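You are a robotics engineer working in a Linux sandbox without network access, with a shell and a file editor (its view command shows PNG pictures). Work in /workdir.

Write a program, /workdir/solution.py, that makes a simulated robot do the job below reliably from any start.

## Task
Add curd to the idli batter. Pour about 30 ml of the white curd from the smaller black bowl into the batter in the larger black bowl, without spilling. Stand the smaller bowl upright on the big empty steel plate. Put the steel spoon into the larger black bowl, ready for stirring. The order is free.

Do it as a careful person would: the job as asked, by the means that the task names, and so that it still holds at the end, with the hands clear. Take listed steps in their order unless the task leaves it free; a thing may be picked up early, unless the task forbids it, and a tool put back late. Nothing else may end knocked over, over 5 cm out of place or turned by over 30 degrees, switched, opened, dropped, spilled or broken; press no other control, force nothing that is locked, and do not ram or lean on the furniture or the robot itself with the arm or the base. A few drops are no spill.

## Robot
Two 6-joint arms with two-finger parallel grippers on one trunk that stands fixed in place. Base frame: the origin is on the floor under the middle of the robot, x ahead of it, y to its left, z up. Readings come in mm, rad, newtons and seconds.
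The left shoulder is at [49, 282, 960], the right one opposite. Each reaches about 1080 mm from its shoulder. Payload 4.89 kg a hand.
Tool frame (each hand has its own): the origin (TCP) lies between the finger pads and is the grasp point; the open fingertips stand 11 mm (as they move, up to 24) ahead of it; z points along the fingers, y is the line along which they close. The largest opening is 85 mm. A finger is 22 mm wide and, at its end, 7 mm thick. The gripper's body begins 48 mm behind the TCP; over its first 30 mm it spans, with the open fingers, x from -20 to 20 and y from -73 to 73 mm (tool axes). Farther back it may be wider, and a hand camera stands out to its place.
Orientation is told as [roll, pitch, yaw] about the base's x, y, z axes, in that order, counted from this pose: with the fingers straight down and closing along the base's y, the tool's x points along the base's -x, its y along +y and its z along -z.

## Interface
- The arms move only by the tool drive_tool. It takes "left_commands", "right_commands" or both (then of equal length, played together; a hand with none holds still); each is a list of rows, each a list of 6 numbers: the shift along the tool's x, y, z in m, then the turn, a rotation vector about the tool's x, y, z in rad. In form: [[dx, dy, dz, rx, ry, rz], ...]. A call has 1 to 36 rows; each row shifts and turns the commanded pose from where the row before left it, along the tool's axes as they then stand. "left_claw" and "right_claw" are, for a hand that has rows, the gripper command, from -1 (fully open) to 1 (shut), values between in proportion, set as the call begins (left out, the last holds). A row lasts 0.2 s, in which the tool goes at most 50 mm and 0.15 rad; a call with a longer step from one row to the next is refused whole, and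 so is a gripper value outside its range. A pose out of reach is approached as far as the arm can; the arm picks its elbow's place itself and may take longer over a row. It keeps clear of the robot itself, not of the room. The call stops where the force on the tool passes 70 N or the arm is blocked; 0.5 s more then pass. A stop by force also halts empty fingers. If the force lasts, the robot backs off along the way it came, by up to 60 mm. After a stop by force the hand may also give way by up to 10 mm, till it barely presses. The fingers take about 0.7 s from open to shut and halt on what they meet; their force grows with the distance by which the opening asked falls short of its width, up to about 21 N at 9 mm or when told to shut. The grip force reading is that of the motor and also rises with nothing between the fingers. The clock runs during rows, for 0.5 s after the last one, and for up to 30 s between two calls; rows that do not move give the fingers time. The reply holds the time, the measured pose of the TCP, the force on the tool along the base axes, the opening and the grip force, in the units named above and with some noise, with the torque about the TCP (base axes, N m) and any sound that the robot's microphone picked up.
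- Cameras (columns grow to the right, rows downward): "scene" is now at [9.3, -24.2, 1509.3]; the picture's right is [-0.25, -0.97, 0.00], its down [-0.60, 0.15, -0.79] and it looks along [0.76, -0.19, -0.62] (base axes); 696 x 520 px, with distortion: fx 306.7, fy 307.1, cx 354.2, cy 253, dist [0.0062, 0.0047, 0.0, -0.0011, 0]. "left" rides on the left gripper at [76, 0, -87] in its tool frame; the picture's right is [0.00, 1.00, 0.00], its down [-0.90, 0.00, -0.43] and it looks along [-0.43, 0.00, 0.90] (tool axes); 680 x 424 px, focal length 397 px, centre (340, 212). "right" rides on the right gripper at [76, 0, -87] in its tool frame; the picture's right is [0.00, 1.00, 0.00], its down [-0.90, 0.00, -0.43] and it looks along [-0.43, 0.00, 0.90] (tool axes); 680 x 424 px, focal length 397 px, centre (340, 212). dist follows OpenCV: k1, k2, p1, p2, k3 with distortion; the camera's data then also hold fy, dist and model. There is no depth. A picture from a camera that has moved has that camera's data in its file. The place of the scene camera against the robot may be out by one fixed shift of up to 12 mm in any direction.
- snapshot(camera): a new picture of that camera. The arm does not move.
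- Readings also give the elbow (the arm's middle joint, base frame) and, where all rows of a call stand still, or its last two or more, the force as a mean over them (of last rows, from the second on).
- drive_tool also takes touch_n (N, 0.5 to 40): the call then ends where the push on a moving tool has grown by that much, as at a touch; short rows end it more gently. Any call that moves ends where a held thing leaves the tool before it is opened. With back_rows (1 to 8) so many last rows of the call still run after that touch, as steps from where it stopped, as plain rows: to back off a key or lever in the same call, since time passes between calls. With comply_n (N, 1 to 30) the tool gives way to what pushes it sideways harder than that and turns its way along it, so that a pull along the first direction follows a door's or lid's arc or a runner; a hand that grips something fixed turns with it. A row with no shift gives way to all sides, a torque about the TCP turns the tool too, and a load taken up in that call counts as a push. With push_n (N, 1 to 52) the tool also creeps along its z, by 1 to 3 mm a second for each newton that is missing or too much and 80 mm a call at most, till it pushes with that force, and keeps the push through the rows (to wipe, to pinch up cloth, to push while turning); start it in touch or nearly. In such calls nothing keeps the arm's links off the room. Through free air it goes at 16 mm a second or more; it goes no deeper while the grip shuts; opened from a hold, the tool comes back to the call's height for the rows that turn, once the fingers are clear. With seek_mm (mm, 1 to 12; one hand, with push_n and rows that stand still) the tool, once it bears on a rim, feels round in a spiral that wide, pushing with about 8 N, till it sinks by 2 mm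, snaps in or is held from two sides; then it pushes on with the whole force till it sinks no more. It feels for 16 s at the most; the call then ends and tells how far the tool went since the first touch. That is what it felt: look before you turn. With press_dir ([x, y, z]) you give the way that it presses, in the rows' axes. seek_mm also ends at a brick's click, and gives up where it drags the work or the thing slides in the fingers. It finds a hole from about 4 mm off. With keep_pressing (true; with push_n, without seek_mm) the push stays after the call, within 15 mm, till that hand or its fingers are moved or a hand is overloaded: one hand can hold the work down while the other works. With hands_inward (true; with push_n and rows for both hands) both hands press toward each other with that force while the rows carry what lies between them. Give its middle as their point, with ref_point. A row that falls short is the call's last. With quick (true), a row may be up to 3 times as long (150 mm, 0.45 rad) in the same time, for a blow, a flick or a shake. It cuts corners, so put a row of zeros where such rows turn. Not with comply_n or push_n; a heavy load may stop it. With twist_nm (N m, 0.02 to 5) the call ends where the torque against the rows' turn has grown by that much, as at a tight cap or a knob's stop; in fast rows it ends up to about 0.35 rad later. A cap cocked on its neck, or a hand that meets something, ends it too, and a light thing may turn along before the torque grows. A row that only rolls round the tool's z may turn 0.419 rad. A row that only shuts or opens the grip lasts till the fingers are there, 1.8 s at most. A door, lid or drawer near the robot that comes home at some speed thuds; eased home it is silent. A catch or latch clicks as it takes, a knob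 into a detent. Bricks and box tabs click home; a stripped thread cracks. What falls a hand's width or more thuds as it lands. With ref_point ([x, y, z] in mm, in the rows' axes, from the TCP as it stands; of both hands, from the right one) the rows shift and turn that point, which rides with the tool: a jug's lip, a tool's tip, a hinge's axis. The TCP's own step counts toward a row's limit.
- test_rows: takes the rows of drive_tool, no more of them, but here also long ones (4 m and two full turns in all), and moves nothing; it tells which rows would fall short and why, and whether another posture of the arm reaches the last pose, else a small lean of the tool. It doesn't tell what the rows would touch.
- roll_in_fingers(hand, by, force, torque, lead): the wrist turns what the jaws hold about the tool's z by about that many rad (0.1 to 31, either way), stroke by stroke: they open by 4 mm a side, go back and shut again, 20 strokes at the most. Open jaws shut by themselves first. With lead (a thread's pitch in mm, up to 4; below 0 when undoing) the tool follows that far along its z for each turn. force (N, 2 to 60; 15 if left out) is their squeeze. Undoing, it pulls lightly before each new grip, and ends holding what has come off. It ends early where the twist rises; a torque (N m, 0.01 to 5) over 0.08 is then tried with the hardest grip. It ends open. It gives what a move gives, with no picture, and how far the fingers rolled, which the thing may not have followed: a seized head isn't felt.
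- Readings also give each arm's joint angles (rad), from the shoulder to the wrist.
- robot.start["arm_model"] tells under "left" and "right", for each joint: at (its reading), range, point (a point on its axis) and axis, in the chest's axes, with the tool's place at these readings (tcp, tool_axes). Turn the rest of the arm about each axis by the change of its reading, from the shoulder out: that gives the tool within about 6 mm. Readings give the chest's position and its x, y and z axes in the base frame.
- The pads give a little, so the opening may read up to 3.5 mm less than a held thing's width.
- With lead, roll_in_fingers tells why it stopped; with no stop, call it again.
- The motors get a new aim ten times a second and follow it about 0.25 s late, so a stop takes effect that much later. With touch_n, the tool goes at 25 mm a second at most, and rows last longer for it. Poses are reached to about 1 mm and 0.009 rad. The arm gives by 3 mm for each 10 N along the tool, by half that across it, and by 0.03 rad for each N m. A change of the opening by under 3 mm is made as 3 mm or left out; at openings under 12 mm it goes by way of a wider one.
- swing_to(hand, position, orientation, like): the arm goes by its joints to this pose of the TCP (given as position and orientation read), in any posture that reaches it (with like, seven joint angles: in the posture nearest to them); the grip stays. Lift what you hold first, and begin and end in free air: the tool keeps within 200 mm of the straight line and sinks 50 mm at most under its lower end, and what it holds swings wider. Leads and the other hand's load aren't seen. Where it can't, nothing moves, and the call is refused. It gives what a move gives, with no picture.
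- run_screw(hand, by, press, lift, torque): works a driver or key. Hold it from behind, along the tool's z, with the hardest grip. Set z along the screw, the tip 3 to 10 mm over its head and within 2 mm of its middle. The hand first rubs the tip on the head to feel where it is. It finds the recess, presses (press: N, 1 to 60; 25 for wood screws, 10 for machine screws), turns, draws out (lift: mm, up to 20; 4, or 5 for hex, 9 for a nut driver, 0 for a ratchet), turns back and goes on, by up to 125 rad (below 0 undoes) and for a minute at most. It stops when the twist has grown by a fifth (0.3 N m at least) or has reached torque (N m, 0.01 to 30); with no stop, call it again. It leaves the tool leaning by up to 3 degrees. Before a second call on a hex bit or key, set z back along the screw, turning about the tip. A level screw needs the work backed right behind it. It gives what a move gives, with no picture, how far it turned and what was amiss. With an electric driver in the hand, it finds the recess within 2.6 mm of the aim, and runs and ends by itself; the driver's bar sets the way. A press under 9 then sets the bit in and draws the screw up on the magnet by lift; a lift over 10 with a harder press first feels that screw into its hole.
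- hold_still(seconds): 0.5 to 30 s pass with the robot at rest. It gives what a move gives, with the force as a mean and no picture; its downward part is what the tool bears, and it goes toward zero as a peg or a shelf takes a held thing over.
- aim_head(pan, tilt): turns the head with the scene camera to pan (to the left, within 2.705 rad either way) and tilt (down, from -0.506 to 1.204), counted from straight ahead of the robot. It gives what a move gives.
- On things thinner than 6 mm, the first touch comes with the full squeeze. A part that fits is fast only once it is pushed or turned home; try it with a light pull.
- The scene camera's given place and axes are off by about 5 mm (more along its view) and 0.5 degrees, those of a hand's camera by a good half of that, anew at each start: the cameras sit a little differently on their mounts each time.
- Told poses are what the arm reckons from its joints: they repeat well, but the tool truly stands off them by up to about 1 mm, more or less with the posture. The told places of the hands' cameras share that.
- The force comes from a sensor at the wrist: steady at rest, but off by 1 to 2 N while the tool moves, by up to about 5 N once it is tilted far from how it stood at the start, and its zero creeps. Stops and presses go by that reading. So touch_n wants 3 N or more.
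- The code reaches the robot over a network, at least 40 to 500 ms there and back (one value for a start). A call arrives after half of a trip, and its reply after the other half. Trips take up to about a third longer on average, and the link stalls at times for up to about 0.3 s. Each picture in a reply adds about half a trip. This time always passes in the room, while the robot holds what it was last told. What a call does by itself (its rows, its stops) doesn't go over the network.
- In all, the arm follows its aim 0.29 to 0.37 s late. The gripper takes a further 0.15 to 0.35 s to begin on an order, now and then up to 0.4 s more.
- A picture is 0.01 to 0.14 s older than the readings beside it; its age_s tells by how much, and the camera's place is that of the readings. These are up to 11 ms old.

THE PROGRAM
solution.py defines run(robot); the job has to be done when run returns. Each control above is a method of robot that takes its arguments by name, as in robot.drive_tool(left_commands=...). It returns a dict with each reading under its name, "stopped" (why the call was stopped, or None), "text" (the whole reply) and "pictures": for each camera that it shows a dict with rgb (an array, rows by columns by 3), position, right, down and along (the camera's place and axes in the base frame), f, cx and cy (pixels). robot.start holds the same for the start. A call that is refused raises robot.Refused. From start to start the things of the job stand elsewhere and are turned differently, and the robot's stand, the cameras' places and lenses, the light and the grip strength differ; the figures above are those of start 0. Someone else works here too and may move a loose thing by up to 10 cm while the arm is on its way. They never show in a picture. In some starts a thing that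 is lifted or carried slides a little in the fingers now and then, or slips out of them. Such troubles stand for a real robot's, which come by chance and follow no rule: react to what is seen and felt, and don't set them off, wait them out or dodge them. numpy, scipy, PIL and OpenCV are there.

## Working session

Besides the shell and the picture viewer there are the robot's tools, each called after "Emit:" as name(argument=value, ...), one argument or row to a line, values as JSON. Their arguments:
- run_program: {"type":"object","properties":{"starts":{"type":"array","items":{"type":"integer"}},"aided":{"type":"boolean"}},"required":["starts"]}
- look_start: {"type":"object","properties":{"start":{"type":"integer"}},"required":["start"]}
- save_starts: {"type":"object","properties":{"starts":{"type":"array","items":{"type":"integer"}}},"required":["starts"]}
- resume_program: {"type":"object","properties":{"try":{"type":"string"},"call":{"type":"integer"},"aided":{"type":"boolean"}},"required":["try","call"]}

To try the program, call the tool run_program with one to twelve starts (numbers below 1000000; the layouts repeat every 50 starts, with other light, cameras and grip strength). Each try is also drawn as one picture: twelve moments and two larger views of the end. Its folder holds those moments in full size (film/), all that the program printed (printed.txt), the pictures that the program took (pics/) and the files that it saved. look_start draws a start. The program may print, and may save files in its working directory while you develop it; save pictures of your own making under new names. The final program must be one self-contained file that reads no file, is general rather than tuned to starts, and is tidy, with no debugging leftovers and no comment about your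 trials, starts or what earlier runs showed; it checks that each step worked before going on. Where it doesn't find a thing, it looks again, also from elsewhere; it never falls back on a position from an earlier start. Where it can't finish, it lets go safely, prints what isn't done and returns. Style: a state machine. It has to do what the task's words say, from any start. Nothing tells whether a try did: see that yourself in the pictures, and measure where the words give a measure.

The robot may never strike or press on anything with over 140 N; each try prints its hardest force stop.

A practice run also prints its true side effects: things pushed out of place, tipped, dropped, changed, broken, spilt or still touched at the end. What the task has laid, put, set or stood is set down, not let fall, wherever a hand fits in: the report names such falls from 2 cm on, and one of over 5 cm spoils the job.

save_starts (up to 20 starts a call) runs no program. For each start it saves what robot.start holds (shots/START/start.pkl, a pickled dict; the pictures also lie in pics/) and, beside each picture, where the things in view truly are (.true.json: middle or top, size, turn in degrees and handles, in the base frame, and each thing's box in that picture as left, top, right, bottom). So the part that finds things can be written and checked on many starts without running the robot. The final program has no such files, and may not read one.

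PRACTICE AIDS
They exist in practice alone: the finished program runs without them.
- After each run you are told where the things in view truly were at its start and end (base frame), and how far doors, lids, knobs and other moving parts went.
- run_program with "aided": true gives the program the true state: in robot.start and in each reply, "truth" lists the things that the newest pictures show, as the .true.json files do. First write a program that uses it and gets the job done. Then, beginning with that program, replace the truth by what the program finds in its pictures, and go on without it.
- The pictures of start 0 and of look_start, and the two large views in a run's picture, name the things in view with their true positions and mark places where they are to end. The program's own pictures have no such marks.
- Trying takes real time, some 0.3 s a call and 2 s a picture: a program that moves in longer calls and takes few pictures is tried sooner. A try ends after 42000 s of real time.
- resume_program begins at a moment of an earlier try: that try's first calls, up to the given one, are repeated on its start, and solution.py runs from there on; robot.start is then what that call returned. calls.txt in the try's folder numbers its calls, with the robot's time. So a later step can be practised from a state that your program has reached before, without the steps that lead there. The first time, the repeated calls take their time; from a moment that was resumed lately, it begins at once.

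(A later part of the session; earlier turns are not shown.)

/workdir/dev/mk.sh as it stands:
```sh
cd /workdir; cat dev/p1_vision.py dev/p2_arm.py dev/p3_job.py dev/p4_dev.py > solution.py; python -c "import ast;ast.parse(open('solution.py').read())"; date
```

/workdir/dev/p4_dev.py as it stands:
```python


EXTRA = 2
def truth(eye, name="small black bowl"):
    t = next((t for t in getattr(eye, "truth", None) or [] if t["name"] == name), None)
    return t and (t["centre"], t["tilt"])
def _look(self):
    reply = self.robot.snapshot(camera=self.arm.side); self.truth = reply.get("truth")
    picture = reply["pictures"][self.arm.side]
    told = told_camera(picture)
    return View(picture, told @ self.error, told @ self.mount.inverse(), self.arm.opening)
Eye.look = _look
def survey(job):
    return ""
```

```bash
cd /workdir && cat dev/p3_job.py
```

```text
# ---------------------------------------------------------------- poses for the job

def wall_pinch(side, hand, depth):
    """The tool in the small bowl's frame, with the fingertips this deep along one of its four
    walls; hand (1 or -1) tells on which side of the fingers the camera is."""
    out = heading(side * np.pi / 2)
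    lean = np.arctan(SMALL.slope)
    z = -np.sin(lean) * out - np.cos(lean) * UP
    y = hand * (np.cos(lean) * out - np.sin(lean) * UP)
    top = out * SMALL.rim + UP * SMALL.rim_height - z * WALL / 2
    return Pose(top + z * (depth - TIP), np.stack([np.cross(y, z), y, z], 1))


def pouring_corner(side, hand):
    """The bearing, in the small bowl's frame, of the corner across from the fingers that the camera overlooks."""
    return bearing(wall_pinch(side, hand, 0).R[:, 0] - heading(side * np.pi / 2))


def lip_of(corner):
    return heading(corner) * SMALL.rim / plan_radius(heading(corner)) + UP * SMALL.rim_height


def tilted_bowl(over, corner, way, tilt):
    """The small bowl, tilted toward the bearing way, with its corner over the middle of the large
    bowl and its body just clear of that bowl's rim."""
    R = turn(heading(way + np.pi / 2) * tilt) @ turn(UP * (way - corner))
    place = over - R @ lip_of(corner)
    place[2] = over[2] + LARGE.rim_height + POUR_GAP - (SMALL.body() @ R.T)[:, 2].min()
    return Pose(place, R)


def tilt_that_keeps(millilitres):
    tilts, kept = KEPT_AT_TILT[::-1].T
    return min(np.interp(millilitres, kept, tilts) * DEG, STEEPEST)


def handle_pinch(hand, place):
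    """The tool in the spoon's frame, fingertips on the board; with hand 1 the camera is over the spoon's head."""
    return Pose(np.array([place, 0.0, TIP]), np.diag([hand, -hand, -1.0]))


def spoon_in_bowl(bowl, way):
    """The spoon with its head at the bottom of the large bowl and its handle just over the rim at the bearing way."""
    rim = LARGE.rim / plan_radius(heading(way - bowl.yaw))
    slant = np.arctan2(LARGE.rim_height + WALL / 2 + SPOON_OVER_RIM - SPOON_TIP_HEIGHT, rim + SPOON_PAST_MIDDLE)
    R = turn(UP * (way + np.pi)) @ turn([0, slant, 0])
    tip = bowl.pose.p - heading(way) * SPOON_PAST_MIDDLE + UP * SPOON_TIP_HEIGHT
    return Pose(tip - R @ [SPOON_OUTLINE[-1, 0], 0, SPOON_HEIGHT], R)


CAMERA_BOX = np.array(list(itertools.product((60, 98), (-25, 25), (-70, -110))), float)


def hand_points(opening):
    """Points on the fingers, the gripper's body and the camera, in the tool frame."""
    fingers = hand_hull(opening)
    between = [(finger[:-2] + finger[2:]) / 2 for finger in fingers]
    body = [(42 * x, 42 * y, z) for x, y in CIRCLE[::15] for z in (-80, -140)]
    return np.concatenate([*fingers, *between, body, CAMERA_BOX])


def room_around(bowl, points):
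    """How far the points keep from a standing bowl."""
    local = bowl.pose.inverse()(points)
    return np.maximum(plan_radius(local) - bowl.shape.rim, local[:, 2] - bowl.shape.rim_height).min() - WALL / 2


# ---------------------------------------------------------------- the job

class Job:
    """The state machine. Each state is a method that returns the next state."""

    def __init__(self, robot):
        self.robot = robot
        self.arm = Arm(robot, "left")
        self.eye = Eye(robot, self.arm)
        self.arm.lowest_wrist = BOARD_GUESS + CLEAR_WRIST
        self.large = self.small = self.plate = self.spoon = None    # where each was last seen
        self.held = None            # the held thing's pose in the tool frame
        self.pinch = None           # side and hand of the grip on the small bowl, while it is held
        self.curd = None            # ml in the small bowl at first
        self.first_level = None     # of the batter, before any curd
        self.way = None             # bearing of the pour, and later of the spoon's handle
        self.tilt = 0.0             # the steepest that the small bowl has been
        self.wet_corner = None      # bearing of the corner poured from, when the bowl was last let go
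        self.open_tasks, self.failed = [POUR, STAND, LAY], []
        self.visits = Counter()

    def run(self):
        state = self.park
        while state:
            self.visits[state.__name__] += 1
            log(f"[{self.arm.time:.0f}]", state.__name__)
            if self.visits[state.__name__] > MOST_VISITS and state != self.next_task:
                state = self.give_up
            try:
                state = state()
            except (Trouble, self.robot.Refused) as trouble:
                print(f"{state.__name__}: {trouble}")
                state = None if state == self.finish else self.recover
        for task in self.failed + self.open_tasks:
            print(f"Not done: {task}.")

    # ---- between the tasks

    def park(self):
        Arm(self.robot, "right").move([Pose(np.array(PARKING), FINGERS_DOWN)])
        return self.next_task

    def next_task(self):
        if STAND in self.open_tasks and self.plate is None:
            return self.find_plate
        if POUR in self.open_tasks:
            return self.find_batter
        if STAND in self.open_tasks:
            return self.find_curd
        return self.find_spoon if LAY in self.open_tasks else self.finish

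    def recover(self):
        """Gets clear after a trouble, and goes on from what the hand still holds."""
        if self.held is not None:
            if self.holding():
                return self.put_back
            self.note_release(self.on_board((self.arm.tool @ self.held).p))
        self.rise(CLEAR_HAND)
        return self.next_task

    def put_back(self):
        """Sets the held thing down where it was taken from."""
        if self.pinch:
            self.level_bowl()
            self.set_down(self.small.pose, WALL_GAP)
        else:
            self.set_down(self.spoon, HANDLE_GAP)
        return self.next_task

    def give_up(self):
        """Leaves the present task undone."""
        if not self.open_tasks:
            return None
        self.close(self.open_tasks[0], done=False)
        return self.recover

    def finish(self):
        self.rise(CLEAR_HAND + 80)
        return None

    def close(self, task, done=True):
        self.open_tasks.remove(task)
        self.visits.clear()
        if not done:
            self.failed.append(task)

    # ---- moving and holding

    def rise(self, height):
        lift = self.eye.board + height - self.arm.tool.p[2]
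        if lift > 1:
            self.arm.move([self.arm.tool.shifted(UP * lift)], step=25)

    def holding(self):
        return self.arm.opening > (1.5 if self.pinch else 6.5)

    def check_hold(self):
        if not self.holding():
            raise Trouble("the held thing has left the fingers")

    def carry(self, pose):
        """Takes the held thing to a pose, high enough to pass over all that stands on the board."""
        self.arm.travel(pose @ self.held.inverse(), self.eye.board + CARRY, self.held, step=25, angle=0.09)
        self.check_hold()

    def set_down(self, pose, opening):
        """Lowers the held thing till it is borne, near the given pose, and lets go of it."""
        self.carry(pose.shifted(UP * CARRY))
        tool = pose @ self.held.inverse()
        touched = self.arm.feel(tool.shifted(UP * 14), 5) or self.arm.feel(tool.shifted(-UP * 8), 1.5, 3.5)
        self.check_hold()
        log("set down", touched, self.arm.tool.p - tool.p, self.arm.force)
        if not touched or self.arm.tool.p[2] > tool.p[2] + 16:
            raise Trouble("the held thing found no proper ground")
        self.let_go(opening, pose.p)

    def let_go(self, opening, place):
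        self.arm.grip(opening)
        self.note_release(place)
        self.back_off()

    def back_off(self):
        self.arm.move([self.arm.tool.shifted(-self.arm.tool.R[:, 2] * BACK_OFF)], step=12)

    def note_release(self, place):
        """Notes that the held thing is out of the hand, and where it should be now."""
        pose = upright(place, bearing((self.arm.tool @ self.held).R[:, 0]))
        if self.pinch:
            self.small = Bowl(SMALL, pose, None if self.tilt else self.small.level)
            if self.tilt:
                self.wet_corner = self.small.yaw + pouring_corner(*self.pinch)
        else:
            self.spoon = pose
        self.held = self.pinch = None
        self.eye.forget_stands()

    def leftward(self, tools, opening):
        """A cost for how far the low parts of the hand swing out to the left, where tall utensils stand."""
        points = np.concatenate([tool(hand_points(opening)) for tool in tools])
        low = points[points[:, 2] < self.eye.board + 175]
        known = max(bowl.pose.p[1] for bowl in (self.small, self.large) if bowl)
        return max(0.0, low[:, 1].max(initial=-np.inf) - known - 60) / 40

    # ---- finding things

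    def on_board(self, point):
        return np.array([point[0], point[1], self.eye.board])

    def search(self, find, places):
        """Looks over the board from one place after another until find(view, middle) gives something."""
        for place, yaw in [(place, -0.2) for place in places] + [(place, 1.0) for place in WHOLE_BOARD]:
            view = self.eye.look_at(self.on_board(place), 400, yaw, None if self.held else 85)
            found = view and find(view, self.on_board(place))
            if found is not None:
                return found
        return None

    def locate_bowl(self, shape, last, yaw):
        """Finds a bowl and measures it from close by."""
        def find(view, around, reach=330):
            bowl = find_bowl(view, shape, around, reach) if shape == LARGE or not self.tilt else None
            if bowl:
                return self.eye.learn(view, bowl)
            return find_bowl(view, shape, around, reach, even=False) if shape == SMALL and self.curd else None

        for _ in range(3):
            last = last or self.search(find, [FAR_BOARD, NEAR_BOARD])
            if last is None:
                break
            view = self.eye.look_at(last.pose.p + UP * 30, 215, yaw, None if self.held else 85)
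            bowl = view and find(view, last.pose.p, 130)
            if bowl and apart(bowl.pose.p, last.pose.p) < 30:
                return bowl
            last = bowl
        return None

    def find_plate(self):
        self.plate = self.search(lambda view, around: find_plate(view, around, 220), [PLATE_SIDE])
        if self.plate is None:
            self.close(STAND, done=False)
        return self.next_task

    def find_batter(self):
        self.large = self.locate_bowl(LARGE, self.large, -1.2)
        if self.large is None:
            return self.give_up
        self.first_level = self.first_level or self.large.level
        return self.find_curd

    def find_curd(self):
        self.small = self.locate_bowl(SMALL, self.small, 1.4)
        if self.small is None:
            return self.give_up
        self.curd = self.curd or SMALL.millilitres(WALL, self.small.level)
        log("curd", self.curd)
        return self.grip_bowl

    # ---- gripping the small bowl

    def best_way(self, held, corner, now):
        """The cost and bearing of the easiest way to pour, for a bowl whose corner points to the bearing now."""
        costs = []
        for way in now + np.arange(-150, 151, 30) * DEG:
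            tools = [tilted_bowl(self.large.pose.p, corner, way, tilt) @ held.inverse()
                     for tilt in np.linspace(0, STEEPEST, 5)]
            costs.append((self.arm.strain(tools) + self.leftward(tools, 0) + 0.2 * abs(way - now), way))
        return min(costs)

    def plan_pinch(self):
        """The side and hand that suit the grip and the pour best."""
        plans = [(np.inf, 0, 0)]
        for side, hand in itertools.product(range(4), (1, -1)):
            pinch = wall_pinch(side, hand, 14)
            tool = self.small.pose @ pinch
            back = tool.shifted(-tool.R[:, 2] * BACK_OFF)
            cost = self.arm.strain([back.shifted(UP * 60), back, tool, tool.shifted(UP * CARRY)])
            if cost == np.inf or (self.large and room_around(self.large, tool(hand_points(WALL_GAP))) < 4):
                continue
            out = self.small.yaw + side * np.pi / 2
            cost += self.leftward([tool], WALL_GAP) + 3 * max(0.0, -np.sin(out) - 0.5)
            if self.wet_corner is not None:
                cost += 4 * max(0.0, np.cos(out - self.wet_corner))
            if POUR in self.open_tasks:
                corner = pouring_corner(side, hand)
                cost += self.best_way(pinch.inverse(), corner, self.small.yaw + corner)[0]
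            plans.append((cost, side, hand))
        log("pinches", [(round(float(c), 1), s, h) for c, s, h in sorted(plans)[:3]])
        if min(plans)[0] == np.inf:
            raise Trouble("no grip on the small bowl is within reach")
        return min(plans)[1:]

    def grip_bowl(self):
        side, hand = self.plan_pinch()
        headroom = SMALL.rim_height + WALL / 2 - (self.small.level or 27.0)
        pinch = wall_pinch(side, hand, np.clip(headroom * np.hypot(1, SMALL.slope) - 1, 10, 18))
        tool = self.small.pose @ pinch
        self.arm.travel(tool.shifted(-tool.R[:, 2] * BACK_OFF), self.eye.board + CLEAR_HAND, opening=WALL_GAP)
        view = self.eye.look()
        seen = confirm_bowl(view, self.small, 6.0 if self.small.level else 1.0)
        if seen is None:
            raise Trouble("the small bowl is not where it was")
        self.small = self.eye.learn(view, seen) if seen.level and stands_out(seen) else seen
        tool = self.small.pose @ pinch
        self.arm.move([tool.shifted(-tool.R[:, 2] * 25)], step=15)
        blocked = self.arm.feel(tool, 4) and np.linalg.norm(self.arm.tool.p - tool.p) > 3
        if blocked or confirm_bowl(self.eye.look(), self.small) is None:
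            self.back_off()
            raise Trouble("the small bowl's wall is not between the fingers")
        self.arm.grip(0)
        if not 1.5 < self.arm.opening < 7:
            self.arm.grip(WALL_GAP)
            self.back_off()
            raise Trouble("the fingers did not get the small bowl's wall")
        self.pinch, self.held = (side, hand), self.arm.tool.inverse() @ self.small.pose
        self.arm.move([self.arm.tool.shifted(UP * 10)], step=5)
        self.watch_bowl()
        self.check_depth()
        return self.aim if POUR in self.open_tasks else self.stand_bowl

    def watch_bowl(self):
        """Takes a picture and follows how the small bowl sits in the fingers; returns the picture
        with that bowl masked out."""
        self.check_hold()
        view = self.eye.look()
        level = None if self.tilt else self.small.level
        if self.tilt:
            rim = PLAN * SMALL.rim + UP * SMALL.rim_height
            wet = np.linalg.norm(rim - lip_of(pouring_corner(*self.pinch)), axis=1) < 24
            view.hide((view.tool @ self.held)(rim[wet]), 18)
        counts = [edge_count(view, Bowl(SMALL, view.tool @ self.held.shifted(UP * slide), level)) for slide in range(12)]
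        if max(counts) > 1.3 * counts[0] + 6:
            self.held = self.held.shifted(UP * np.argmax(counts))
        if level:
            def slid(x):
                spin, tips = turn(x[3:]), UP * (TIP - 6)
                return Bowl(SMALL, view.tool @ Pose(tips - spin @ tips + x[:3], spin) @ self.held, level)
            seen = fit_bowl(view, slid, (2, 0.5, 2, 0.015, 0.04, 0.005), (10, 6, 3, 2, 2))
            if seen.rim_found >= 20 and seen.level_found >= 15:
                self.held = view.tool.inverse() @ seen.pose
        log("held", int(counts[0]), int(max(counts)), "depth", self.depth(), turn_vector(self.held.R @ wall_pinch(*self.pinch, 0).R) / DEG)
        view.hide((view.tool @ self.held)(SMALL.body()), 8)
        return view

    def depth(self):
        """How far the fingertips reach down the small bowl's wall."""
        return TIP + WALL / 2 - self.held(lip_of(self.pinch[0] * np.pi / 2))[2]

    def check_depth(self):
        if self.depth() < LEAST_DEPTH:
            raise Trouble("the small bowl has slid toward the fingertips")

    # ---- pouring

    def pouring_tool(self, tilt):
        return tilted_bowl(self.large.pose.p, pouring_corner(*self.pinch), self.way, tilt) @ self.held.inverse()

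    def present_tilt(self):
        return np.arccos((self.arm.tool @ self.held).R[2, 2].clip(-1, 1))

    def tilt_to(self, tilt, angle):
        now = self.present_tilt()
        tilts = np.linspace(now, tilt, 2 + int(abs(tilt - now) / (5 * DEG)))[1:]
        self.arm.move([self.pouring_tool(one) for one in tilts], step=12, angle=angle)

    def level_bowl(self):
        """Turns the small bowl upright over the large one and lets its lip drip off."""
        if self.present_tilt() > 15 * DEG:
            self.tilt_to(0.0, 0.08)
            self.arm.wait(2)

    def aim(self):
        """Brings the small bowl over the large one."""
        corner = pouring_corner(*self.pinch)
        cost, self.way = self.best_way(self.held, corner, bearing((self.arm.tool @ self.held).R @ heading(corner)))
        log("way", self.way / DEG, cost)
        if cost == np.inf:
            raise Trouble("the pour is out of reach with this grip")
        self.carry(tilted_bowl(self.large.pose.p, corner, self.way, 0.0).shifted(UP * GAUGE_LIFT))
        seen = confirm_bowl(self.watch_bowl(), self.large)
        self.check_depth()
        if seen is None:
            return self.seek_batter
        self.large = replace(seen, pose=upright(self.on_board(seen.pose.p), seen.yaw))
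        return self.pour

    def seek_batter(self):
        """Finds the large bowl anew, with the small one in the hand."""
        print("The large bowl is not where it was.")
        here = self.arm.tool @ self.held
        for shift in ((0, 0, 90), (-70, 0, 90), (0, -70, 90)):
            legs = self.arm.route(here.shifted(np.array(shift)) @ self.held.inverse(), 0, self.held)
            if legs:
                self.arm.move(*legs, step=25)
                seen = find_bowl(self.watch_bowl(), LARGE, self.large.pose.p, 150)
                if seen:
                    self.large = replace(seen, pose=upright(self.on_board(seen.pose.p), seen.yaw))
                    return self.aim
        return self.put_back

    def pour(self):
        """Tilts the small bowl in steps, up to where it keeps all its curd but the amount wanted."""
        last = tilt_that_keeps(self.curd - AMOUNT)
        steps = last - np.arange(EXTRA + 4, -1, -1) * 3 * DEG + EXTRA * 3 * DEG
        self.arm.move([self.pouring_tool(0.0)], step=15)
        for tilt in (DRY_TILT, *steps[steps > self.tilt - DEG]):
            self.tilt = max(self.tilt, tilt)
            self.tilt_to(tilt, 0.06 if tilt == DRY_TILT else 0.03)
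            if tilt > DRY_TILT:
                self.arm.wait(1.5)
            seen = confirm_bowl(self.watch_bowl(), self.large)
            if seen is None:
                self.level_bowl()
                return self.seek_batter
            self.large = replace(self.large, level=seen.level)
            log(f"[{self.arm.time:.1f}] POUR tilt", tilt / DEG, "gauge", LARGE.millilitres(self.first_level, seen.level), truth(self.eye))
        self.level_bowl()
        return self.check_pour

    def check_pour(self):
        self.arm.move([self.pouring_tool(0.0).shifted(UP * GAUGE_LIFT)], step=15)
        seen = confirm_bowl(self.watch_bowl(), self.large)
        log("GAUGE", seen and LARGE.millilitres(self.first_level, seen.level))
        self.close(POUR)
        self.check_depth()
        return self.stand_bowl if STAND in self.open_tasks else self.put_back

    # ---- standing the small bowl on the plate

    def best_stand(self, place):
        """The small bowl's pose at a place, turned as suits the arm."""
        now = bearing((self.arm.tool @ self.held).R[:, 0])
        cost, yaw = min((self.arm.strain([upright(place + UP * height, yaw) @ self.held.inverse() for height in (170, 0)])
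                         + 0.2 * abs(yaw - now), yaw) for yaw in now + np.arange(-150, 151, 30) * DEG)
        if cost == np.inf:
            raise Trouble("the plate is out of reach with this grip")
        return upright(place, yaw)

    def stand_bowl(self):
        stand = self.best_stand(self.on_board(self.plate))
        self.carry(stand.shifted(UP * CARRY))
        if find_plate(self.watch_bowl(), stand.p, 20) is None:
            self.carry(stand.shifted(UP * 170))
            self.plate = find_plate(self.watch_bowl(), stand.p, 130)
            if self.plate is None:
                raise Trouble("the plate is not where it was")
            if apart(self.plate, stand.p) > 20:
                return self.stand_bowl
        self.set_down(stand, WALL_GAP)
        return self.check_bowl

    def check_bowl(self):
        """Checks from above, and if need be from another side, that the small bowl stands on the plate."""
        for yaw in (0.8, -0.8):
            view = self.eye.look_at(self.small.pose.p + UP * 20, 330, yaw)
            bowl = view and confirm_bowl(view, self.small, 4.0)
            plate = find_plate(view, self.small.pose.p, 130) if view else None
            if bowl and plate is not None and apart(plate, bowl.pose.p) < 55:
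                self.close(STAND)
                return self.next_task
        self.plate = None
        raise Trouble("the small bowl is not seen standing on the plate")

    # ---- the spoon

    def find_spoon(self):
        self.large = self.locate_bowl(LARGE, self.large, 0.6)
        if self.large is None:
            return self.give_up
        log("TOP VIEW ml", LARGE.millilitres(self.first_level, self.large.level), survey(self))
        places = [NEAR_BOARD, FAR_BOARD] if self.spoon is None else [self.spoon.p, NEAR_BOARD]
        self.spoon = self.search(lambda view, around: find_spoon(view, around, 260), places)
        return self.grip_spoon if self.spoon else self.give_up

    def best_rest(self, held, now):
        """The cost and bearing of the easiest place on the large bowl's rim for the handle, which points to the bearing now."""
        costs = []
        for way in self.large.yaw + np.arange(0, 360, 45) * DEG:
            tool = spoon_in_bowl(self.large, way) @ held.inverse()
            tools = [tool.shifted(UP * 70), tool]
            low_camera = max(0.0, self.eye.board + 80 - tool(CAMERA_BOX)[:, 2].min()) / 30
            costs.append((self.arm.strain(tools) + self.leftward(tools, HANDLE_GAP) + low_camera + 0.1 * abs(wrap(way - now)), way))
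        return min(costs)

    def plan_handle_pinch(self, place):
        plans = []
        for hand in (1, -1):
            pinch = handle_pinch(hand, place)
            tool = self.spoon @ pinch
            cost = self.arm.strain([tool.shifted(UP * 110), tool]) + self.leftward([tool], HANDLE_GAP)
            plans.append((cost + self.best_rest(pinch.inverse(), bearing(-self.spoon.R[:, 0]))[0], hand))
        log("spoon plans", np.array(plans).ravel())
        if min(plans)[0] == np.inf:
            raise Trouble("no grip on the spoon is within reach")
        return handle_pinch(min(plans)[1], place)

    def grip_spoon(self):
        pinch = self.plan_handle_pinch(HANDLE_PLACES[(self.visits["grip_spoon"] - 1) // 2 % len(HANDLE_PLACES)])
        above = Pose(self.spoon.p + UP * 115, self.spoon.R @ pinch.R)
        self.arm.travel(above, self.eye.board + CLEAR_HAND, opening=85)
        seen = find_spoon(self.eye.look(), self.spoon.p, 110)
        if seen is None:
            raise Trouble("the spoon is not where it was")
        moved = apart(seen.p, self.spoon.p) > 20 or seen.R[:, 0] @ self.spoon.R[:, 0] < 0.95
        self.spoon = seen
        if moved:
            return self.grip_spoon
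        tool = self.spoon @ pinch
        self.arm.move([tool.shifted(UP * 75)], opening=HANDLE_GAP)
        if self.arm.feel(tool.shifted(UP * 12), 5) and self.arm.tool.p[2] > tool.p[2] + 15:
            raise Trouble("the fingers met something on their way to the spoon")
        self.spoon = confirm_spoon(self.eye.look(), self.spoon, 0.35)
        if self.spoon is None:
            raise Trouble("the spoon is not under the fingers")
        tool = self.spoon @ pinch
        self.arm.move([tool.shifted(UP * 9)])
        touched = self.arm.feel(tool.shifted(-UP * 5), 1.0)
        log("touch", touched, self.arm.tool.p - tool.p, self.arm.force)
        if not touched or self.arm.tool.p[2] > tool.p[2] + 2.5:
            raise Trouble("the fingertips did not come down on the board beside the handle")
        self.arm.grip(0)
        log("shut", self.arm.tool.p - tool.p, self.arm.force, self.arm.opening)
        if not 7 < self.arm.opening < 13:
            self.arm.grip(HANDLE_GAP)
            raise Trouble("the fingers did not get the spoon's handle")
        self.held = pinch.inverse()
        self.arm.move([self.arm.tool.shifted(UP * 12)], step=6)
        self.check_hold()
        return self.lay_spoon

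    def lay_spoon(self):
        cost, self.way = self.best_rest(self.held, bearing(-(self.arm.tool @ self.held).R[:, 0]))
        log("rest", self.way / DEG, cost)
        if cost == np.inf:
            raise Trouble("the large bowl is out of reach with this grip")
        rest = spoon_in_bowl(self.large, self.way)
        for height in (62, 32):
            if height > 50:
                self.carry(rest.shifted(UP * height))
            else:
                self.arm.feel(rest.shifted(UP * height) @ self.held.inverse(), 5)
            view = self.eye.look()
            view.hide((view.tool @ self.held)(list(itertools.product((-68, 68), (-15, 15), (0, 8)))), 3)
            if confirm_bowl(view, self.large) is None:
                return self.seek_batter_with_spoon
        self.arm.feel(rest @ self.held.inverse(), 3)
        log("laid", self.arm.force, self.arm.tool.p - (rest @ self.held.inverse()).p, self.arm.opening, truth(self.eye, "steel spoon"))
        self.check_hold()
        if (self.arm.tool @ self.held).p[2] > rest.p[2] + 8:
            raise Trouble("the spoon met something on its way into the batter")
        self.let_go(HANDLE_GAP, self.spoon.p)
        return self.check_spoon

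    def seek_batter_with_spoon(self):
        print("The large bowl is not where it was.")
        self.rise(CLEAR_HAND + 40)
        self.large = self.locate_bowl(LARGE, self.large, 0.6)
        return self.lay_spoon if self.large else self.give_up

    def check_spoon(self):
        """Checks from above, and if need be from another side, that the handle stands out of the large bowl."""
        self.rise(CLEAR_HAND + 30)
        for yaw in (0.6, -0.6):
            view = self.eye.look_at(self.large.pose.p + heading(self.way) * 45 + UP * 55, 230, yaw)
            if view and confirm_bowl(view, self.large) and handle_shows(view, self.large, self.way):
                self.close(LAY)
                return self.next_task
        raise Trouble("the spoon is not seen in the large bowl")


def run(robot):
    Job(robot).run()
```

```bash
cd /workdir && sh dev/mk.sh
```

```text
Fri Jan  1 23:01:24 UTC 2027
```

Emit:
run_program(
  starts=[1,2,6],
  aided=true,
)

```text
start 1: the program ran to its end; ended at 238 s after 114 calls; force stops 0; side effects: none; picture: runs/015_start1/film.png
truly, at the start (base frame, mm): small black bowl middle [885.0, 233.0, 890.0], turned -86.0 degrees; large black bowl middle [768.0, 157.0, 894.0], turned 1.0 degrees; large steel plate middle [625.0, -190.0, 880.0], turned -90.0 degrees; steel spoon middle [609.0, 135.0, 872.0], turned 79.0 degrees; green chilli middle [755.0, -86.0, 891.0], turned 83.0 degrees; green chilli middle [762.0, -98.0, 884.0], turned 176.0 degrees; green chilli middle [752.0, -88.0, 876.0], turned 93.0 degrees; green chilli middle [763.0, -76.0, 882.0], turned -5.0 degrees; yellow dish middle [762.0, -89.0, 881.0], turned -90.0 degrees; green chilli middle [761.0, -88.0, 876.0], turned 90.0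 degrees; green chilli middle [776.0, -85.0, 890.0], turned -85.0 degrees; green chilli middle [772.0, -89.0, 876.0], turned 90.0 degrees; red bowl middle [725.0, 17.0, 888.0], turned -90.0 degrees; dal pouch middle [626.0, -435.0, 860.0], turned -94.0 degrees; long spoon middle [643.0, 364.0, 880.0], turned -142.0 degrees; drink stirrer middle [648.0, 369.0, 884.0], turned 179.0 degrees
truly, at the end (base frame, mm): small black bowl middle [625.0, -188.0, 894.0], turned -115.0 degrees; large black bowl middle [768.0, 157.0, 894.0], turned 1.0 degrees; large steel plate middle [625.0, -190.0, 880.0], turned -90.0 degrees; steel spoon middle [609.0, 136.0, 872.0], turned 79.0 degrees; red bowl middle [725.0, 17.0, 888.0], turned -90.0 degrees; long spoon middle [643.0, 364.0, 880.0], turned -142.0 degrees; drink stirrer middle [648.0, 369.0, 884.0], turned 179.0 degrees; long spoon middle [691.0, 369.0, 875.0], turned -21.0 degrees; green chilli middle [763.0, -76.0, 882.0], turned -5.0 degrees; green chilli middle [755.0, -86.0, 891.0], turned 83.0 degrees; long spoon middle [648.0, 394.0, 870.0], turned -163.0 degrees; green chilli middle [776.0, -85.0, 890.0], turned -85.0 degrees; green chilli middle [752.0, -88.0, 876.0], turned 93.0 degrees; yellow dish middle [762.0, -89.0, 881.0], turned -90.0 degrees; long spoon middle [692.0, 398.0, 874.0], turned -29.0 degrees; long spoon middle [643.0, 418.0, 880.0], turned 152.0 degrees
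0], 71)
[81] check_pour
held 15 15 depth 18.0 [1.   0.27 0.15]
confirm large [-0.01 -0.03 -0.06] 37.4 44 42 0.96 1.0
GAUGE 32.41
[82] stand_bowl
held 18 18 depth 18.0 [1.   0.27 0.15]
plate 0.6
held 14 14 depth 18.0 [1.   0.27 0.15]
plate 0.94
stopped: stopped in row 10 (left hand): the force on the tool changed by as muc
set down True [0.68 0.08 3.76] [1.8 0.4 1.5]
[102] check_bowl
confirm small [ 1.17 -0.06  3.59] None 84 0 0.7 0.78
plate 0.94
[105] next_task
[105] find_spoon
learn large [768.21 155.24 867.27] level 37.26 117 120 0.95
TOP VIEW ml 31.32 
spoon 0.65 [-0.4  0.4  4. ]
[112] grip_spoon
spoon plans [ 0.97  1.    0.28 -1.  ]
spoon 0.6 [ 0.4 -1.2  4. ]
spoon 0.59 [0.4 2.  4. ]
stopped: stopped in row 11 (left hand): the force on the tool changed by as muc
touch True [0.07 0.04 0.63] [ 0.1 -0.1  1.7]
shut [0.07 0.04 0.93] [0.5 0.1 1.5] 8.8
[130] lay_spoon
rest 225.8 0.28
confirm large [0. 0. 0.] 37.26 0 0 0.0 0.0
[134] seek_batter_with_spoon
The large bowl is not where it was.
learn large [768.02 155.24 867.28] level 37.22 81 75 0.95
[138] lay_spoon
rest 90.77 0.24
confirm large [0. 0. 0.] 37.22 0 0 0.0 0.0
[145] seek_batter_with_spoon
The large bowl is not where it was.
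learn large [767.94 155.25 867.27] level 37.21 78 74 0.96
[152] lay_spoon
rest 90.72 0.24
confirm large [0. 0. 0.] 37.21 0 0 0.0 0.0
[159] seek_batter_with_spoon
The large bowl is not where it was.
learn large [767.91 155.28 867.28] level 37.22 77 75 0.95
[166] lay_spoon
rest 90.69 0.24
confirm large [0. 0. 0.] 37.22 0 0 0.0 0.0
[173] seek_batter_with_spoon
The large bowl is not where it was.
learn large [767.91 155.31 867.27] level 37.22 78 74 0.94
[180] lay_spoon
rest 90.7 0.24
confirm large [0. 0. 0.] 37.22 0 0 0.0 0.0
[187] seek_batter_with_spoon
The large bowl is not where it was.
learn large [767.88 155.29 867.28] level 37.21 79 76 0.95
[194] lay_spoon
rest 90.73 0.24
confirm large [0. 0. 0.] 37.21 0 0 0.0 0.0
[201] seek_batter_with_spoon
The large bowl is not where it was.
learn large [767.88 155.32 867.28] level 37.22 77 74 0.95
[208] lay_spoon
rest 90.7 0.24
confirm large [0. 0. 0.] 37.22 0 0 0.0 0.0
[215] seek_batter_with_spoon
The large bowl is not where it was.
learn large [767.86 155.29 867.28] level 37.21 80 74 0.95
[222] lay_spoon
[222] recover
[222] put_back
stopped: stopped in row 12 (left hand): the force on the tool changed by as muc
set down True [-0.03  0.34  1.23] [ 0.8 -0.2  0.8]
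[235] next_task
[235] finish
Not done: putting the spoon into the large bowl.

start 2: the program ran to its end; ended at 215 s after 114 calls; force stops 0; side effects: none; picture: runs/015_start2/film.png
truly, at the start (base frame, mm): small black bowl middle [858.0, 278.0, 890.0], turned 54.0 degrees; large black bowl middle [704.0, 252.0, 894.0], turned -98.0 degrees; large steel plate middle [575.0, -140.0, 880.0], turned -90.0 degrees; steel spoon middle [520.0, 165.0, 871.0], turned 14.0 degrees; long spoon middle [593.0, 468.0, 880.0], turned 152.0 degrees; long spoon middle [592.0, 498.0, 880.0], turned 164.0 degrees; long spoon middle [593.0, 414.0, 880.0], turned -142.0 degrees; drink stirrer middle [652.0, 468.0, 898.0], turned 11.0 degrees; drink stirrer middle [598.0, 419.0, 884.0], turned 179.0 degrees; long spoon middle [598.0, 444.0, 870.0], turned -163.0 degrees; long spoon middle [647.0, 507.0, 880.0], turned 28.0 degrees; long spoon middle [602.0, 483.0, 861.0], turned -161.0 degrees; long spoon middle [642.0, 448.0, 874.0], turned -29.0 degrees; long spoon middle [641.0, 419.0, 875.0], turned -21.0 degrees; green chilli middle [705.0, -36.0, 891.0], turned 83.0 degrees; green chilli middle [702.0, -38.0, 876.0], turned 93.0 degrees
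truly, at the end (base frame, mm): small black bowl middle [574.0, -140.0, 894.0], turned 85.0 degrees; large black bowl middle [704.0, 252.0, 894.0], turned -98.0 degrees; large steel plate middle [575.0, -140.0, 880.0], turned -90.0 degrees; steel spoon middle [522.0, 164.0, 871.0], turned 14.0 degrees; red bowl middle [675.0, 67.0, 888.0], turned -90.0 degrees; long spoon middle [593.0, 414.0, 880.0], turned -142.0 degrees; drink stirrer middle [598.0, 419.0, 884.0], turned 179.0 degrees; green chilli middle [705.0, -36.0, 891.0], turned 83.0 degrees; green chilli middle [713.0, -26.0, 882.0], turned -5.0 degrees; long spoon middle [641.0, 419.0, 875.0], turned -21.0 degrees; long spoon middle [598.0, 444.0, 870.0], turned -163.0 degrees; green chilli middle [702.0, -38.0, 876.0], turned 93.0 degrees; green chilli middle [726.0, -35.0, 890.0], turned -85.0 degrees; yellow dish middle [712.0, -38.0, 881.0], turned -90.0 degrees; green chilli middle [711.0, -38.0, 876.0], turned 90.0 degrees; green chilli middle [712.0, -48.0, 884.0], turned 176.0 degrees
] check_pour
held 14 14 depth 11.01 [1.22 1.28 0.21]
confirm large [ 0.16  0.23 -0.04] 37.87 39 31 0.77 0.92
GAUGE 36.07
[92] stand_bowl
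held 15 15 depth 11.01 [1.22 1.28 0.21]
plate 0.61
held 15 15 depth 11.01 [1.22 1.28 0.21]
plate 0.95
stopped: stopped in row 11 (left hand): the force on the tool changed by as muc
set down True [-0.18  0.13  2.66] [-0.4  1.   0.7]
[114] check_bowl
confirm small [0.05 0.03 4.46] None 87 0 0.72 0.85
plate 0.97
[117] next_task
[117] find_spoon
learn large [704.02 252.14 868.47] level 37.66 117 120 0.87
TOP VIEW ml 34.38 
spoon 0.58 [0.4 0.4 4. ]
[126] grip_spoon
spoon plans [ 0.87  1.    0.15 -1.  ]
spoon 0.74 [0.4 1.2 4. ]
spoon 0.61 [0.4 0.4 4. ]
stopped: stopped in row 13 (left hand): the force on the tool changed by as muc
touch True [-1.05 -0.09 -0.47] [0.1 0.9 0.8]
shut [-1.05 -0.09 -0.17] [0.4 0.4 0.9] 9.4
[144] lay_spoon
rest 216.92 0.14
confirm large [0. 0. 0.] 37.66 0 0 0.0 0.0
[148] seek_batter_with_spoon
The large bowl is not where it was.
learn large [704.16 252.17 868.47] level 37.63 77 74 0.95
[153] lay_spoon
rest 216.98 0.11
confirm large [0. 0. 0.] 37.63 0 0 0.0 0.0
[156] seek_batter_with_spoon
The large bowl is not where it was.
learn large [704.19 252.11 868.48] level 37.64 76 75 0.95
[160] lay_spoon
rest 216.89 0.11
confirm large [0. 0. 0.] 37.64 0 0 0.0 0.0
[163] seek_batter_with_spoon
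The large bowl is not where it was.
learn large [704.21 252.14 868.48] level 37.6 76 76 0.94
[168] lay_spoon
rest 216.9 0.11
confirm large [0. 0. 0.] 37.6 0 0 0.0 0.0
[171] seek_batter_with_spoon
The large bowl is not where it was.
learn large [704.22 252.17 868.48] level 37.63 77 74 0.95
[175] lay_spoon
rest 216.95 0.11
confirm large [0. 0. 0.] 37.63 0 0 0.0 0.0
[178] seek_batter_with_spoon
The large bowl is not where it was.
learn large [704.22 252.2  868.48] level 37.65 77 75 0.95
[183] lay_spoon
rest 216.96 0.11
confirm large [0. 0. 0.] 37.65 0 0 0.0 0.0
[186] seek_batter_with_spoon
The large bowl is not where it was.
learn large [704.21 252.18 868.48] level 37.64 76 76 0.95
[190] lay_spoon
rest 216.91 0.11
confirm large [0. 0. 0.] 37.64 0 0 0.0 0.0
[193] seek_batter_with_spoon
The large bowl is not where it was.
learn large [704.21 252.16 868.48] level 37.65 78 77 0.94
[198] lay_spoon
[198] recover
[198] put_back
stopped: stopped in row 13 (left hand): the force on the tool changed by as muc
set down True [-0.15  0.31 -0.17] [0.5 0.7 1. ]
[212] next_task
[212] finish
Not done: putting the spoon into the large bowl.

start 6: the program ran to its end; ended at 250 s after 114 calls; force stops 0; side effects: none; picture: runs/015_start6/film.png
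truly, at the start (base frame, mm): small black bowl middle [935.0, 233.0, 890.0], turned -86.0 degrees; large black bowl middle [762.0, 147.0, 894.0], turned -177.0 degrees; large steel plate middle [675.0, -190.0, 880.0], turned -90.0 degrees; steel spoon middle [613.0, 21.0, 872.0], turned 87.0 degrees; long spoon middle [693.0, 364.0, 880.0], turned -142.0 degrees; drink stirrer middle [698.0, 369.0, 884.0], turned 179.0 degrees; long spoon middle [693.0, 418.0, 880.0], turned 152.0 degrees; long spoon middle [698.0, 394.0, 870.0], turned -163.0 degrees; long spoon middle [692.0, 448.0, 880.0], turned 164.0 degrees; long spoon middle [702.0, 433.0, 861.0], turned -161.0 degrees; drink stirrer middle [752.0, 418.0, 898.0], turned 11.0 degrees; long spoon middle [741.0, 369.0, 875.0], turned -21.0 degrees; long spoon middle [742.0, 398.0, 874.0], turned -29.0 degrees
truly, at the end (base frame, mm): small black bowl middle [676.0, -184.0, 894.0], turned -115.0 degrees; large black bowl middle [762.0, 147.0, 894.0], turned -177.0 degrees; large steel plate middle [675.0, -190.0, 880.0], turned -90.0 degrees; steel spoon middle [613.0, 22.0, 872.0], turned 87.0 degrees; red bowl middle [775.0, 17.0, 888.0], turned -90.0 degrees; green chilli middle [805.0, -86.0, 891.0], turned 83.0 degrees; yellow dish middle [812.0, -89.0, 881.0], turned -90.0 degrees; green chilli middle [826.0, -85.0, 890.0], turned -85.0 degrees; long spoon middle [693.0, 364.0, 880.0], turned -142.0 degrees; clay bowl middle [962.0, 29.0, 897.0], turned -90.0 degrees; drink stirrer middle [698.0, 369.0, 884.0], turned 179.0 degrees; long spoon middle [741.0, 369.0, 875.0], turned -21.0 degrees; long spoon middle [698.0, 394.0, 870.0], turned -163.0 degrees; oil bowl middle [967.0, -131.0, 900.0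], turned 82.0 degrees; long spoon middle [742.0, 398.0, 874.0], turned -29.0 degrees; long spoon middle [693.0, 418.0, 880.0], turned 152.0 degrees
heck_pour
held 19 19 depth 17.26 [1.34 0.07 0.16]
confirm large [ 0.23  0.2  -0.27] 35.34 47 43 0.88 1.0
GAUGE 16.94
[88] stand_bowl
held 21 21 depth 17.26 [1.34 0.07 0.16]
plate 0.57
held 13 13 depth 17.26 [1.34 0.07 0.16]
plate 0.93
stopped: stopped in row 11 (left hand): the force on the tool changed by as muc
set down True [0.56 0.09 3.57] [ 0.2 -0.5  0.7]
[109] check_bowl
confirm small [0.6  0.21 4.56] None 74 0 0.62 0.73
plate 0.96
[112] next_task
[112] find_spoon
learn large [762.22 147.17 867.68] level 34.9 118 120 0.96
TOP VIEW ml 13.58 
spoon 0.52 [-0.4  2.8  4. ]
[120] grip_spoon
spoon plans [ 0.79  1.    0.32 -1.  ]
spoon 0.57 [-0.4 -0.4  4. ]
spoon 0.56 [0.4 2.8 4. ]
stopped: stopped in row 12 (left hand): the force on the tool changed by as muc
touch True [ 0.55 -0.33  0.02] [0.2 0.2 1. ]
shut [ 0.55 -0.33  0.32] [ 0.4 -0.1  0.9] 8.8
[140] lay_spoon
rest 228.35 0.32
confirm large [0. 0. 0.] 34.9 0 0 0.0 0.0
[144] seek_batter_with_spoon
The large bowl is not where it was.
learn large [762.22 147.25 867.69] level 34.95 77 75 0.96
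[149] lay_spoon
rest 93.37 0.25
confirm large [0. 0. 0.] 34.95 0 0 0.0 0.0
[156] seek_batter_with_spoon
The large bowl is not where it was.
learn large [762.23 147.29 867.7 ] level 34.95 78 74 0.95
[163] lay_spoon
rest 93.38 0.25
confirm large [0. 0. 0.] 34.95 0 0 0.0 0.0
[170] seek_batter_with_spoon
The large bowl is not where it was.
learn large [762.19 147.34 867.7 ] level 34.95 77 73 0.95
[177] lay_spoon
rest 93.35 0.25
confirm large [0. 0. 0.] 34.95 0 0 0.0 0.0
[184] seek_batter_with_spoon
The large bowl is not where it was.
learn large [762.15 147.36 867.69] level 34.97 78 75 0.96
[191] lay_spoon
rest 93.37 0.25
confirm large [0. 0. 0.] 34.97 0 0 0.0 0.0
[198] seek_batter_with_spoon
The large bowl is not where it was.
learn large [762.16 147.39 867.69] level 34.96 76 75 0.96
[205] lay_spoon
rest 93.36 0.25
confirm large [0. 0. 0.] 34.96 0 0 0.0 0.0
[212] seek_batter_with_spoon
The large bowl is not where it was.
learn large [762.14 147.4  867.69] level 34.96 77 73 0.94
[219] lay_spoon
rest 93.47 0.25
confirm large [0. 0. 0.] 34.96 0 0 0.0 0.0
[226] seek_batter_with_spoon
The large bowl is not where it was.
learn large [762.16 147.43 867.7 ] level 34.95 79 73 0.95
[233] lay_spoon
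[233] recover
[233] put_back
stopped: stopped in row 12 (left hand): the force on the tool changed by as muc
set down True [-0.15  0.17  0.32] [-0.1 -0.3  1.8]
[247] next_task
[247] finish
Not done: putting the spoon into the large bowl.
```

```bash
cd /workdir && for s in 1 2 6; do echo == $s; sed -n '1,/check_pour/p' runs/015_start$s/printed.txt | cut -c1-170; done; ls runs/015_start1/pics | tr '\n' ' '
```

```text
== 1
[0] park
[0] next_task
[0] find_plate
plate 0.97
[7] next_task
[7] find_batter
learn large [768.8  156.37 868.09] level 32.87 108 107 0.93
learn large [768.33 156.67 867.96] level 33.15 117 120 0.97
[15] find_curd
learn small [885.3  232.74 868.07] level 25.69 93 90 0.97
learn small [885.13 231.47 869.53] level 25.79 97 120 0.94
curd 76.03
[23] grip_bowl
pinches [(0.5, 2, 1), (2.0, 2, -1), (2.5, 1, 1)]
confirm small [-0.71 -0.79 -0.87] 25.87 32 63 0.74 1.0
learn small [885.17 231.35 867.27] level 25.87 32 63 1.0
confirm small [ 0.39  0.42 -0.12] 25.81 44 39 0.81 1.0
held 37 37 depth 18.32 [0.79 0.2  0.17]
[35] aim
way -71.15 0.44
held 69 69 depth 18.0 [1.   0.27 0.15]
confirm large [ 0.31 -1.11 -0.8 ] 33.28 41 44 0.91 1.0
[39] pour
held 30 30 depth 18.0 [1.   0.27 0.15]
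confirm large [-0.43  0.1  -0.2 ] 34.06 24 30 0.68 0.86
[43.9] POUR tilt 30.0 gauge 6.73 ([751.0, 205.0, 963.0], 30)
held 18 18 depth 18.0 [1.   0.27 0.15]
confirm large [-0.28  0.81 -0.37] 34.63 32 26 0.78 0.97
[50.2] POUR tilt 53.31 gauge 10.95 ([754.0, 199.0, 967.0], 53)
held 18 18 depth 18.0 [1.   0.27 0.15]
confirm large [-0.51  0.84 -0.25] 35.6 33 25 0.79 1.0
[54.1] POUR tilt 56.31 gauge 18.32 ([754.0, 197.0, 967.0], 56)
held 18 18 depth 18.0 [1.   0.27 0.15]
confirm large [-0.42  0.81  0.  ] 36.35 35 26 0.86 1.0
[58.0] POUR tilt 59.31 gauge 24.13 ([755.0, 196.0, 967.0], 59)
held 16 16 depth 18.0 [1.   0.27 0.15]
confirm large [-0.7  0.9 -0.3] 35.66 35 27 0.85 1.0
[61.9] POUR tilt 62.31 gauge 18.84 ([756.0, 194.0, 968.0], 62)
held 18 18 depth 18.0 [1.   0.27 0.15]
confirm large [-0.76  1.23 -0.11] 37.32 36 27 0.86 1.0
[65.8] POUR tilt 65.31 gauge 31.8 ([756.0, 193.0, 969.0], 65)
held 15 15 depth 18.0 [1.   0.27 0.15]
confirm large [-0.6   0.79 -0.14] 37.2 35 32 0.89 1.0
[69.7] POUR tilt 68.31 gauge 30.85 ([757.0, 190.0, 970.0], 68)
held 14 14 depth 18.0 [1.   0.27 0.15]
confirm large [-0.61  0.85  0.13] 37.2 32 33 0.87 1.0
[73.6] POUR tilt 71.31 gauge 30.79 ([757.0, 189.0, 972.0], 71)
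[81] check_pour
== 2
[0] park
[0] next_task
[0] find_plate
plate 0.97
[8] next_task
[8] find_batter
learn large [703.22 250.74 867.24] level 33.05 90 120 0.83
learn large [704.51 251.87 867.2 ] level 33.17 117 120 0.94
[17] find_curd
learn small [858.33 278.65 867.25] level 25.56 57 90 0.97
learn small [858.   278.33 867.87] level 25.54 104 120 0.94
curd 74.93
[26] grip_bowl
pinches [(1.1, 1, 1), (1.6, 2, 1), (2.2, 2, -1)]
confirm small [ 0.65  0.18 -0.35] 25.57 50 60 0.84 0.99
learn small [858.07 278.35 868.47] level 25.57 50 60 0.99
confirm small [ 0.28 -0.13 -0.36] 25.53 40 43 0.81 1.0
held 55 55 depth 17.45 [0.97 0.48 0.22]
[39] aim
way -50.9 0.14
held 10 51 depth 11.01 [1.22 1.28 0.21]
confirm large [-0.35  0.26  1.05] 33.34 42 54 0.83 0.96
[44] pour
held 25 25 depth 11.01 [1.22 1.28 0.21]
confirm large [-0.11  0.05  0.16] 34.1 31 47 0.86 0.83
[48.9] POUR tilt 30.0 gauge 6.91 ([671.0, 292.0, 965.0], 30)
held 17 18 depth 11.01 [1.22 1.28 0.21]
confirm large [-0.12 -0.86  0.18] 34.88 22 31 0.71 0.92
[55.7] POUR tilt 54.05 gauge 12.75 ([676.0, 287.0, 967.0], 54)
held 17 17 depth 11.01 [1.22 1.28 0.21]
confirm large [ 0.1  -0.    0.23] 34.93 17 36 0.7 0.92
[60.2] POUR tilt 57.05 gauge 13.15 ([676.0, 285.0, 968.0], 57)
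held 17 17 depth 11.01 [1.22 1.28 0.21]
confirm large [ 0.09 -0.48  0.28] 34.82 18 33 0.68 0.92
[64.6] POUR tilt 60.05 gauge 12.31 ([678.0, 283.0, 968.0], 60)
held 19 19 depth 11.01 [1.22 1.28 0.21]
confirm large [ 0.16 -1.24  0.03] 36.82 22 32 0.72 0.95
[69.0] POUR tilt 63.05 gauge 27.71 ([679.0, 282.0, 969.0], 63)
held 19 19 depth 11.01 [1.22 1.28 0.21]
confirm large [ 0.11 -0.74  0.41] 35.75 18 37 0.72 0.95
[73.4] POUR tilt 66.05 gauge 19.39 ([680.0, 281.0, 969.0], 66)
held 15 15 depth 11.01 [1.22 1.28 0.21]
confirm large [ 0.28 -0.89  0.08] 38.15 20 36 0.73 0.95
[77.7] POUR tilt 69.05 gauge 38.26 ([681.0, 279.0, 971.0], 69)
held 16 16 depth 11.01 [1.22 1.28 0.21]
confirm large [ 0.4  -1.32  0.09] 38.7 23 37 0.79 1.0
[82.1] POUR tilt 72.05 gauge 42.71 ([683.0, 277.0, 973.0], 72)
[90] check_pour
== 6
[0] park
[0] next_task
[0] find_plate
plate 0.98
[7] next_task
[7] find_batter
learn large [761.91 151.39 869.22] level 32.72 107 94 0.95
learn large [762.27 147.6  868.25] level 33.07 116 120 1.0
[16] find_curd
learn small [934.91 233.87 868.29] level 25.3 97 84 1.0
learn small [935.04 233.3  868.72] level 25.5 102 120 0.95
curd 74.78
[25] grip_bowl
pinches [(0.5, 2, 1), (1.7, 2, -1), (3.2, 1, 1)]
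confirm small [-0.74 -0.   -0.42] 25.57 35 63 0.74 1.0
learn small [934.98 233.37 867.67] level 25.57 35 63 1.0
confirm small [-0.1   0.18 -0.34] 25.53 29 44 0.7 1.0
held 27 27 depth 17.73 [ 1.05 -0.01  0.2 ]
[38] aim
way -71.22 0.42
held 81 81 depth 17.26 [1.34 0.07 0.16]
confirm large [-0.15 -0.07 -0.86] 33.18 50 46 0.89 1.0
[42] pour
held 31 31 depth 17.26 [1.34 0.07 0.16]
confirm large [-0.09 -0.29 -0.01] 34.02 26 34 0.73 0.89
[47.5] POUR tilt 30.0 gauge 6.98 ([745.0, 196.0, 963.0], 30)
held 23 23 depth 17.26 [1.34 0.07 0.16]
confirm large [ 0.19  0.46 -0.41] 34.11 31 12 0.59 0.94
[54.3] POUR tilt 54.15 gauge 7.7 ([747.0, 189.0, 967.0], 54)
held 20 20 depth 17.26 [1.34 0.07 0.16]
confirm large [ 0.11  0.4  -0.26] 33.13 34 13 0.62 1.0
[58.5] POUR tilt 57.15 gauge 0.42 ([747.0, 188.0, 967.0], 57)
held 20 20 depth 17.26 [1.34 0.07 0.16]
confirm large [-0.05  0.54 -0.16] 34.18 34 21 0.73 1.0
[62.6] POUR tilt 60.15 gauge 8.16 ([749.0, 186.0, 968.0], 60)
held 21 21 depth 17.26 [1.34 0.07 0.16]
confirm large [-0.03  0.72 -0.2 ] 34.47 37 19 0.73 1.0
[66.7] POUR tilt 63.15 gauge 10.35 ([749.0, 184.0, 968.0], 63)
held 20 20 depth 17.26 [1.34 0.07 0.16]
confirm large [ 0.02  0.34 -0.26] 34.57 37 17 0.71 1.0
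[70.9] POUR tilt 66.15 gauge 11.12 ([749.0, 183.0, 969.0], 65)
held 17 17 depth 17.26 [1.34 0.07 0.16]
confirm large [ 0.1   0.52 -0.2 ] 34.68 37 14 0.67 1.0
[75.0] POUR tilt 69.15 gauge 11.95 ([750.0, 181.0, 970.0], 69)
held 16 16 depth 17.26 [1.34 0.07 0.16]
confirm large [ 0.31  0.52 -0.21] 34.73 37 16 0.66 1.0
[79.2] POUR tilt 72.15 gauge 12.28 ([751.0, 179.0, 972.0], 72)
[87] check_pour
000_left.json 000_left.png 000_right.json 000_right.png 000_scene.json 000_scene.png 004_left.json 004_left.png 006_left.json 006_left.png 009_left.json 009_left.png 011_left.json 011_left.png 014_left.json 014_left.png 016_left.json 016_left.png 020_left.json 020_left.png 024_left.json 024_left.png 026_left.json 026_left.png 030_left.json 030_left.png 034_left.json 034_left.png 038_left.json 038_left.png 041_left.json 041_left.png 045_left.json 045_left.png 049_left.json 049_left.png 052_left.json 052_left.png 056_left.json 056_left.png 061_left.json 061_left.png 064_left.json 064_left.png 066_left.json 066_left.png 076_left.json 076_left.png 078_left.json 078_left.png 081_left.json 081_left.png 083_left.json 083_left.png 087_left.json 087_left.png 095_left.json 095_left.png 098_left.json 098_left.png 101_left.json 101_left.png 104_left.json 104_left.png 107_left.json 107_left.png 110_left.json 110_left.png 113_left.json 113_left.png 116_left.json 116_left.png 119_left.json 119_left.png 122_left.json 122_left.png 125_left.json 125_left.png 128_left.json 128_left.png 131_left.json 131_left.png 134_left.json 134_left.png 
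```

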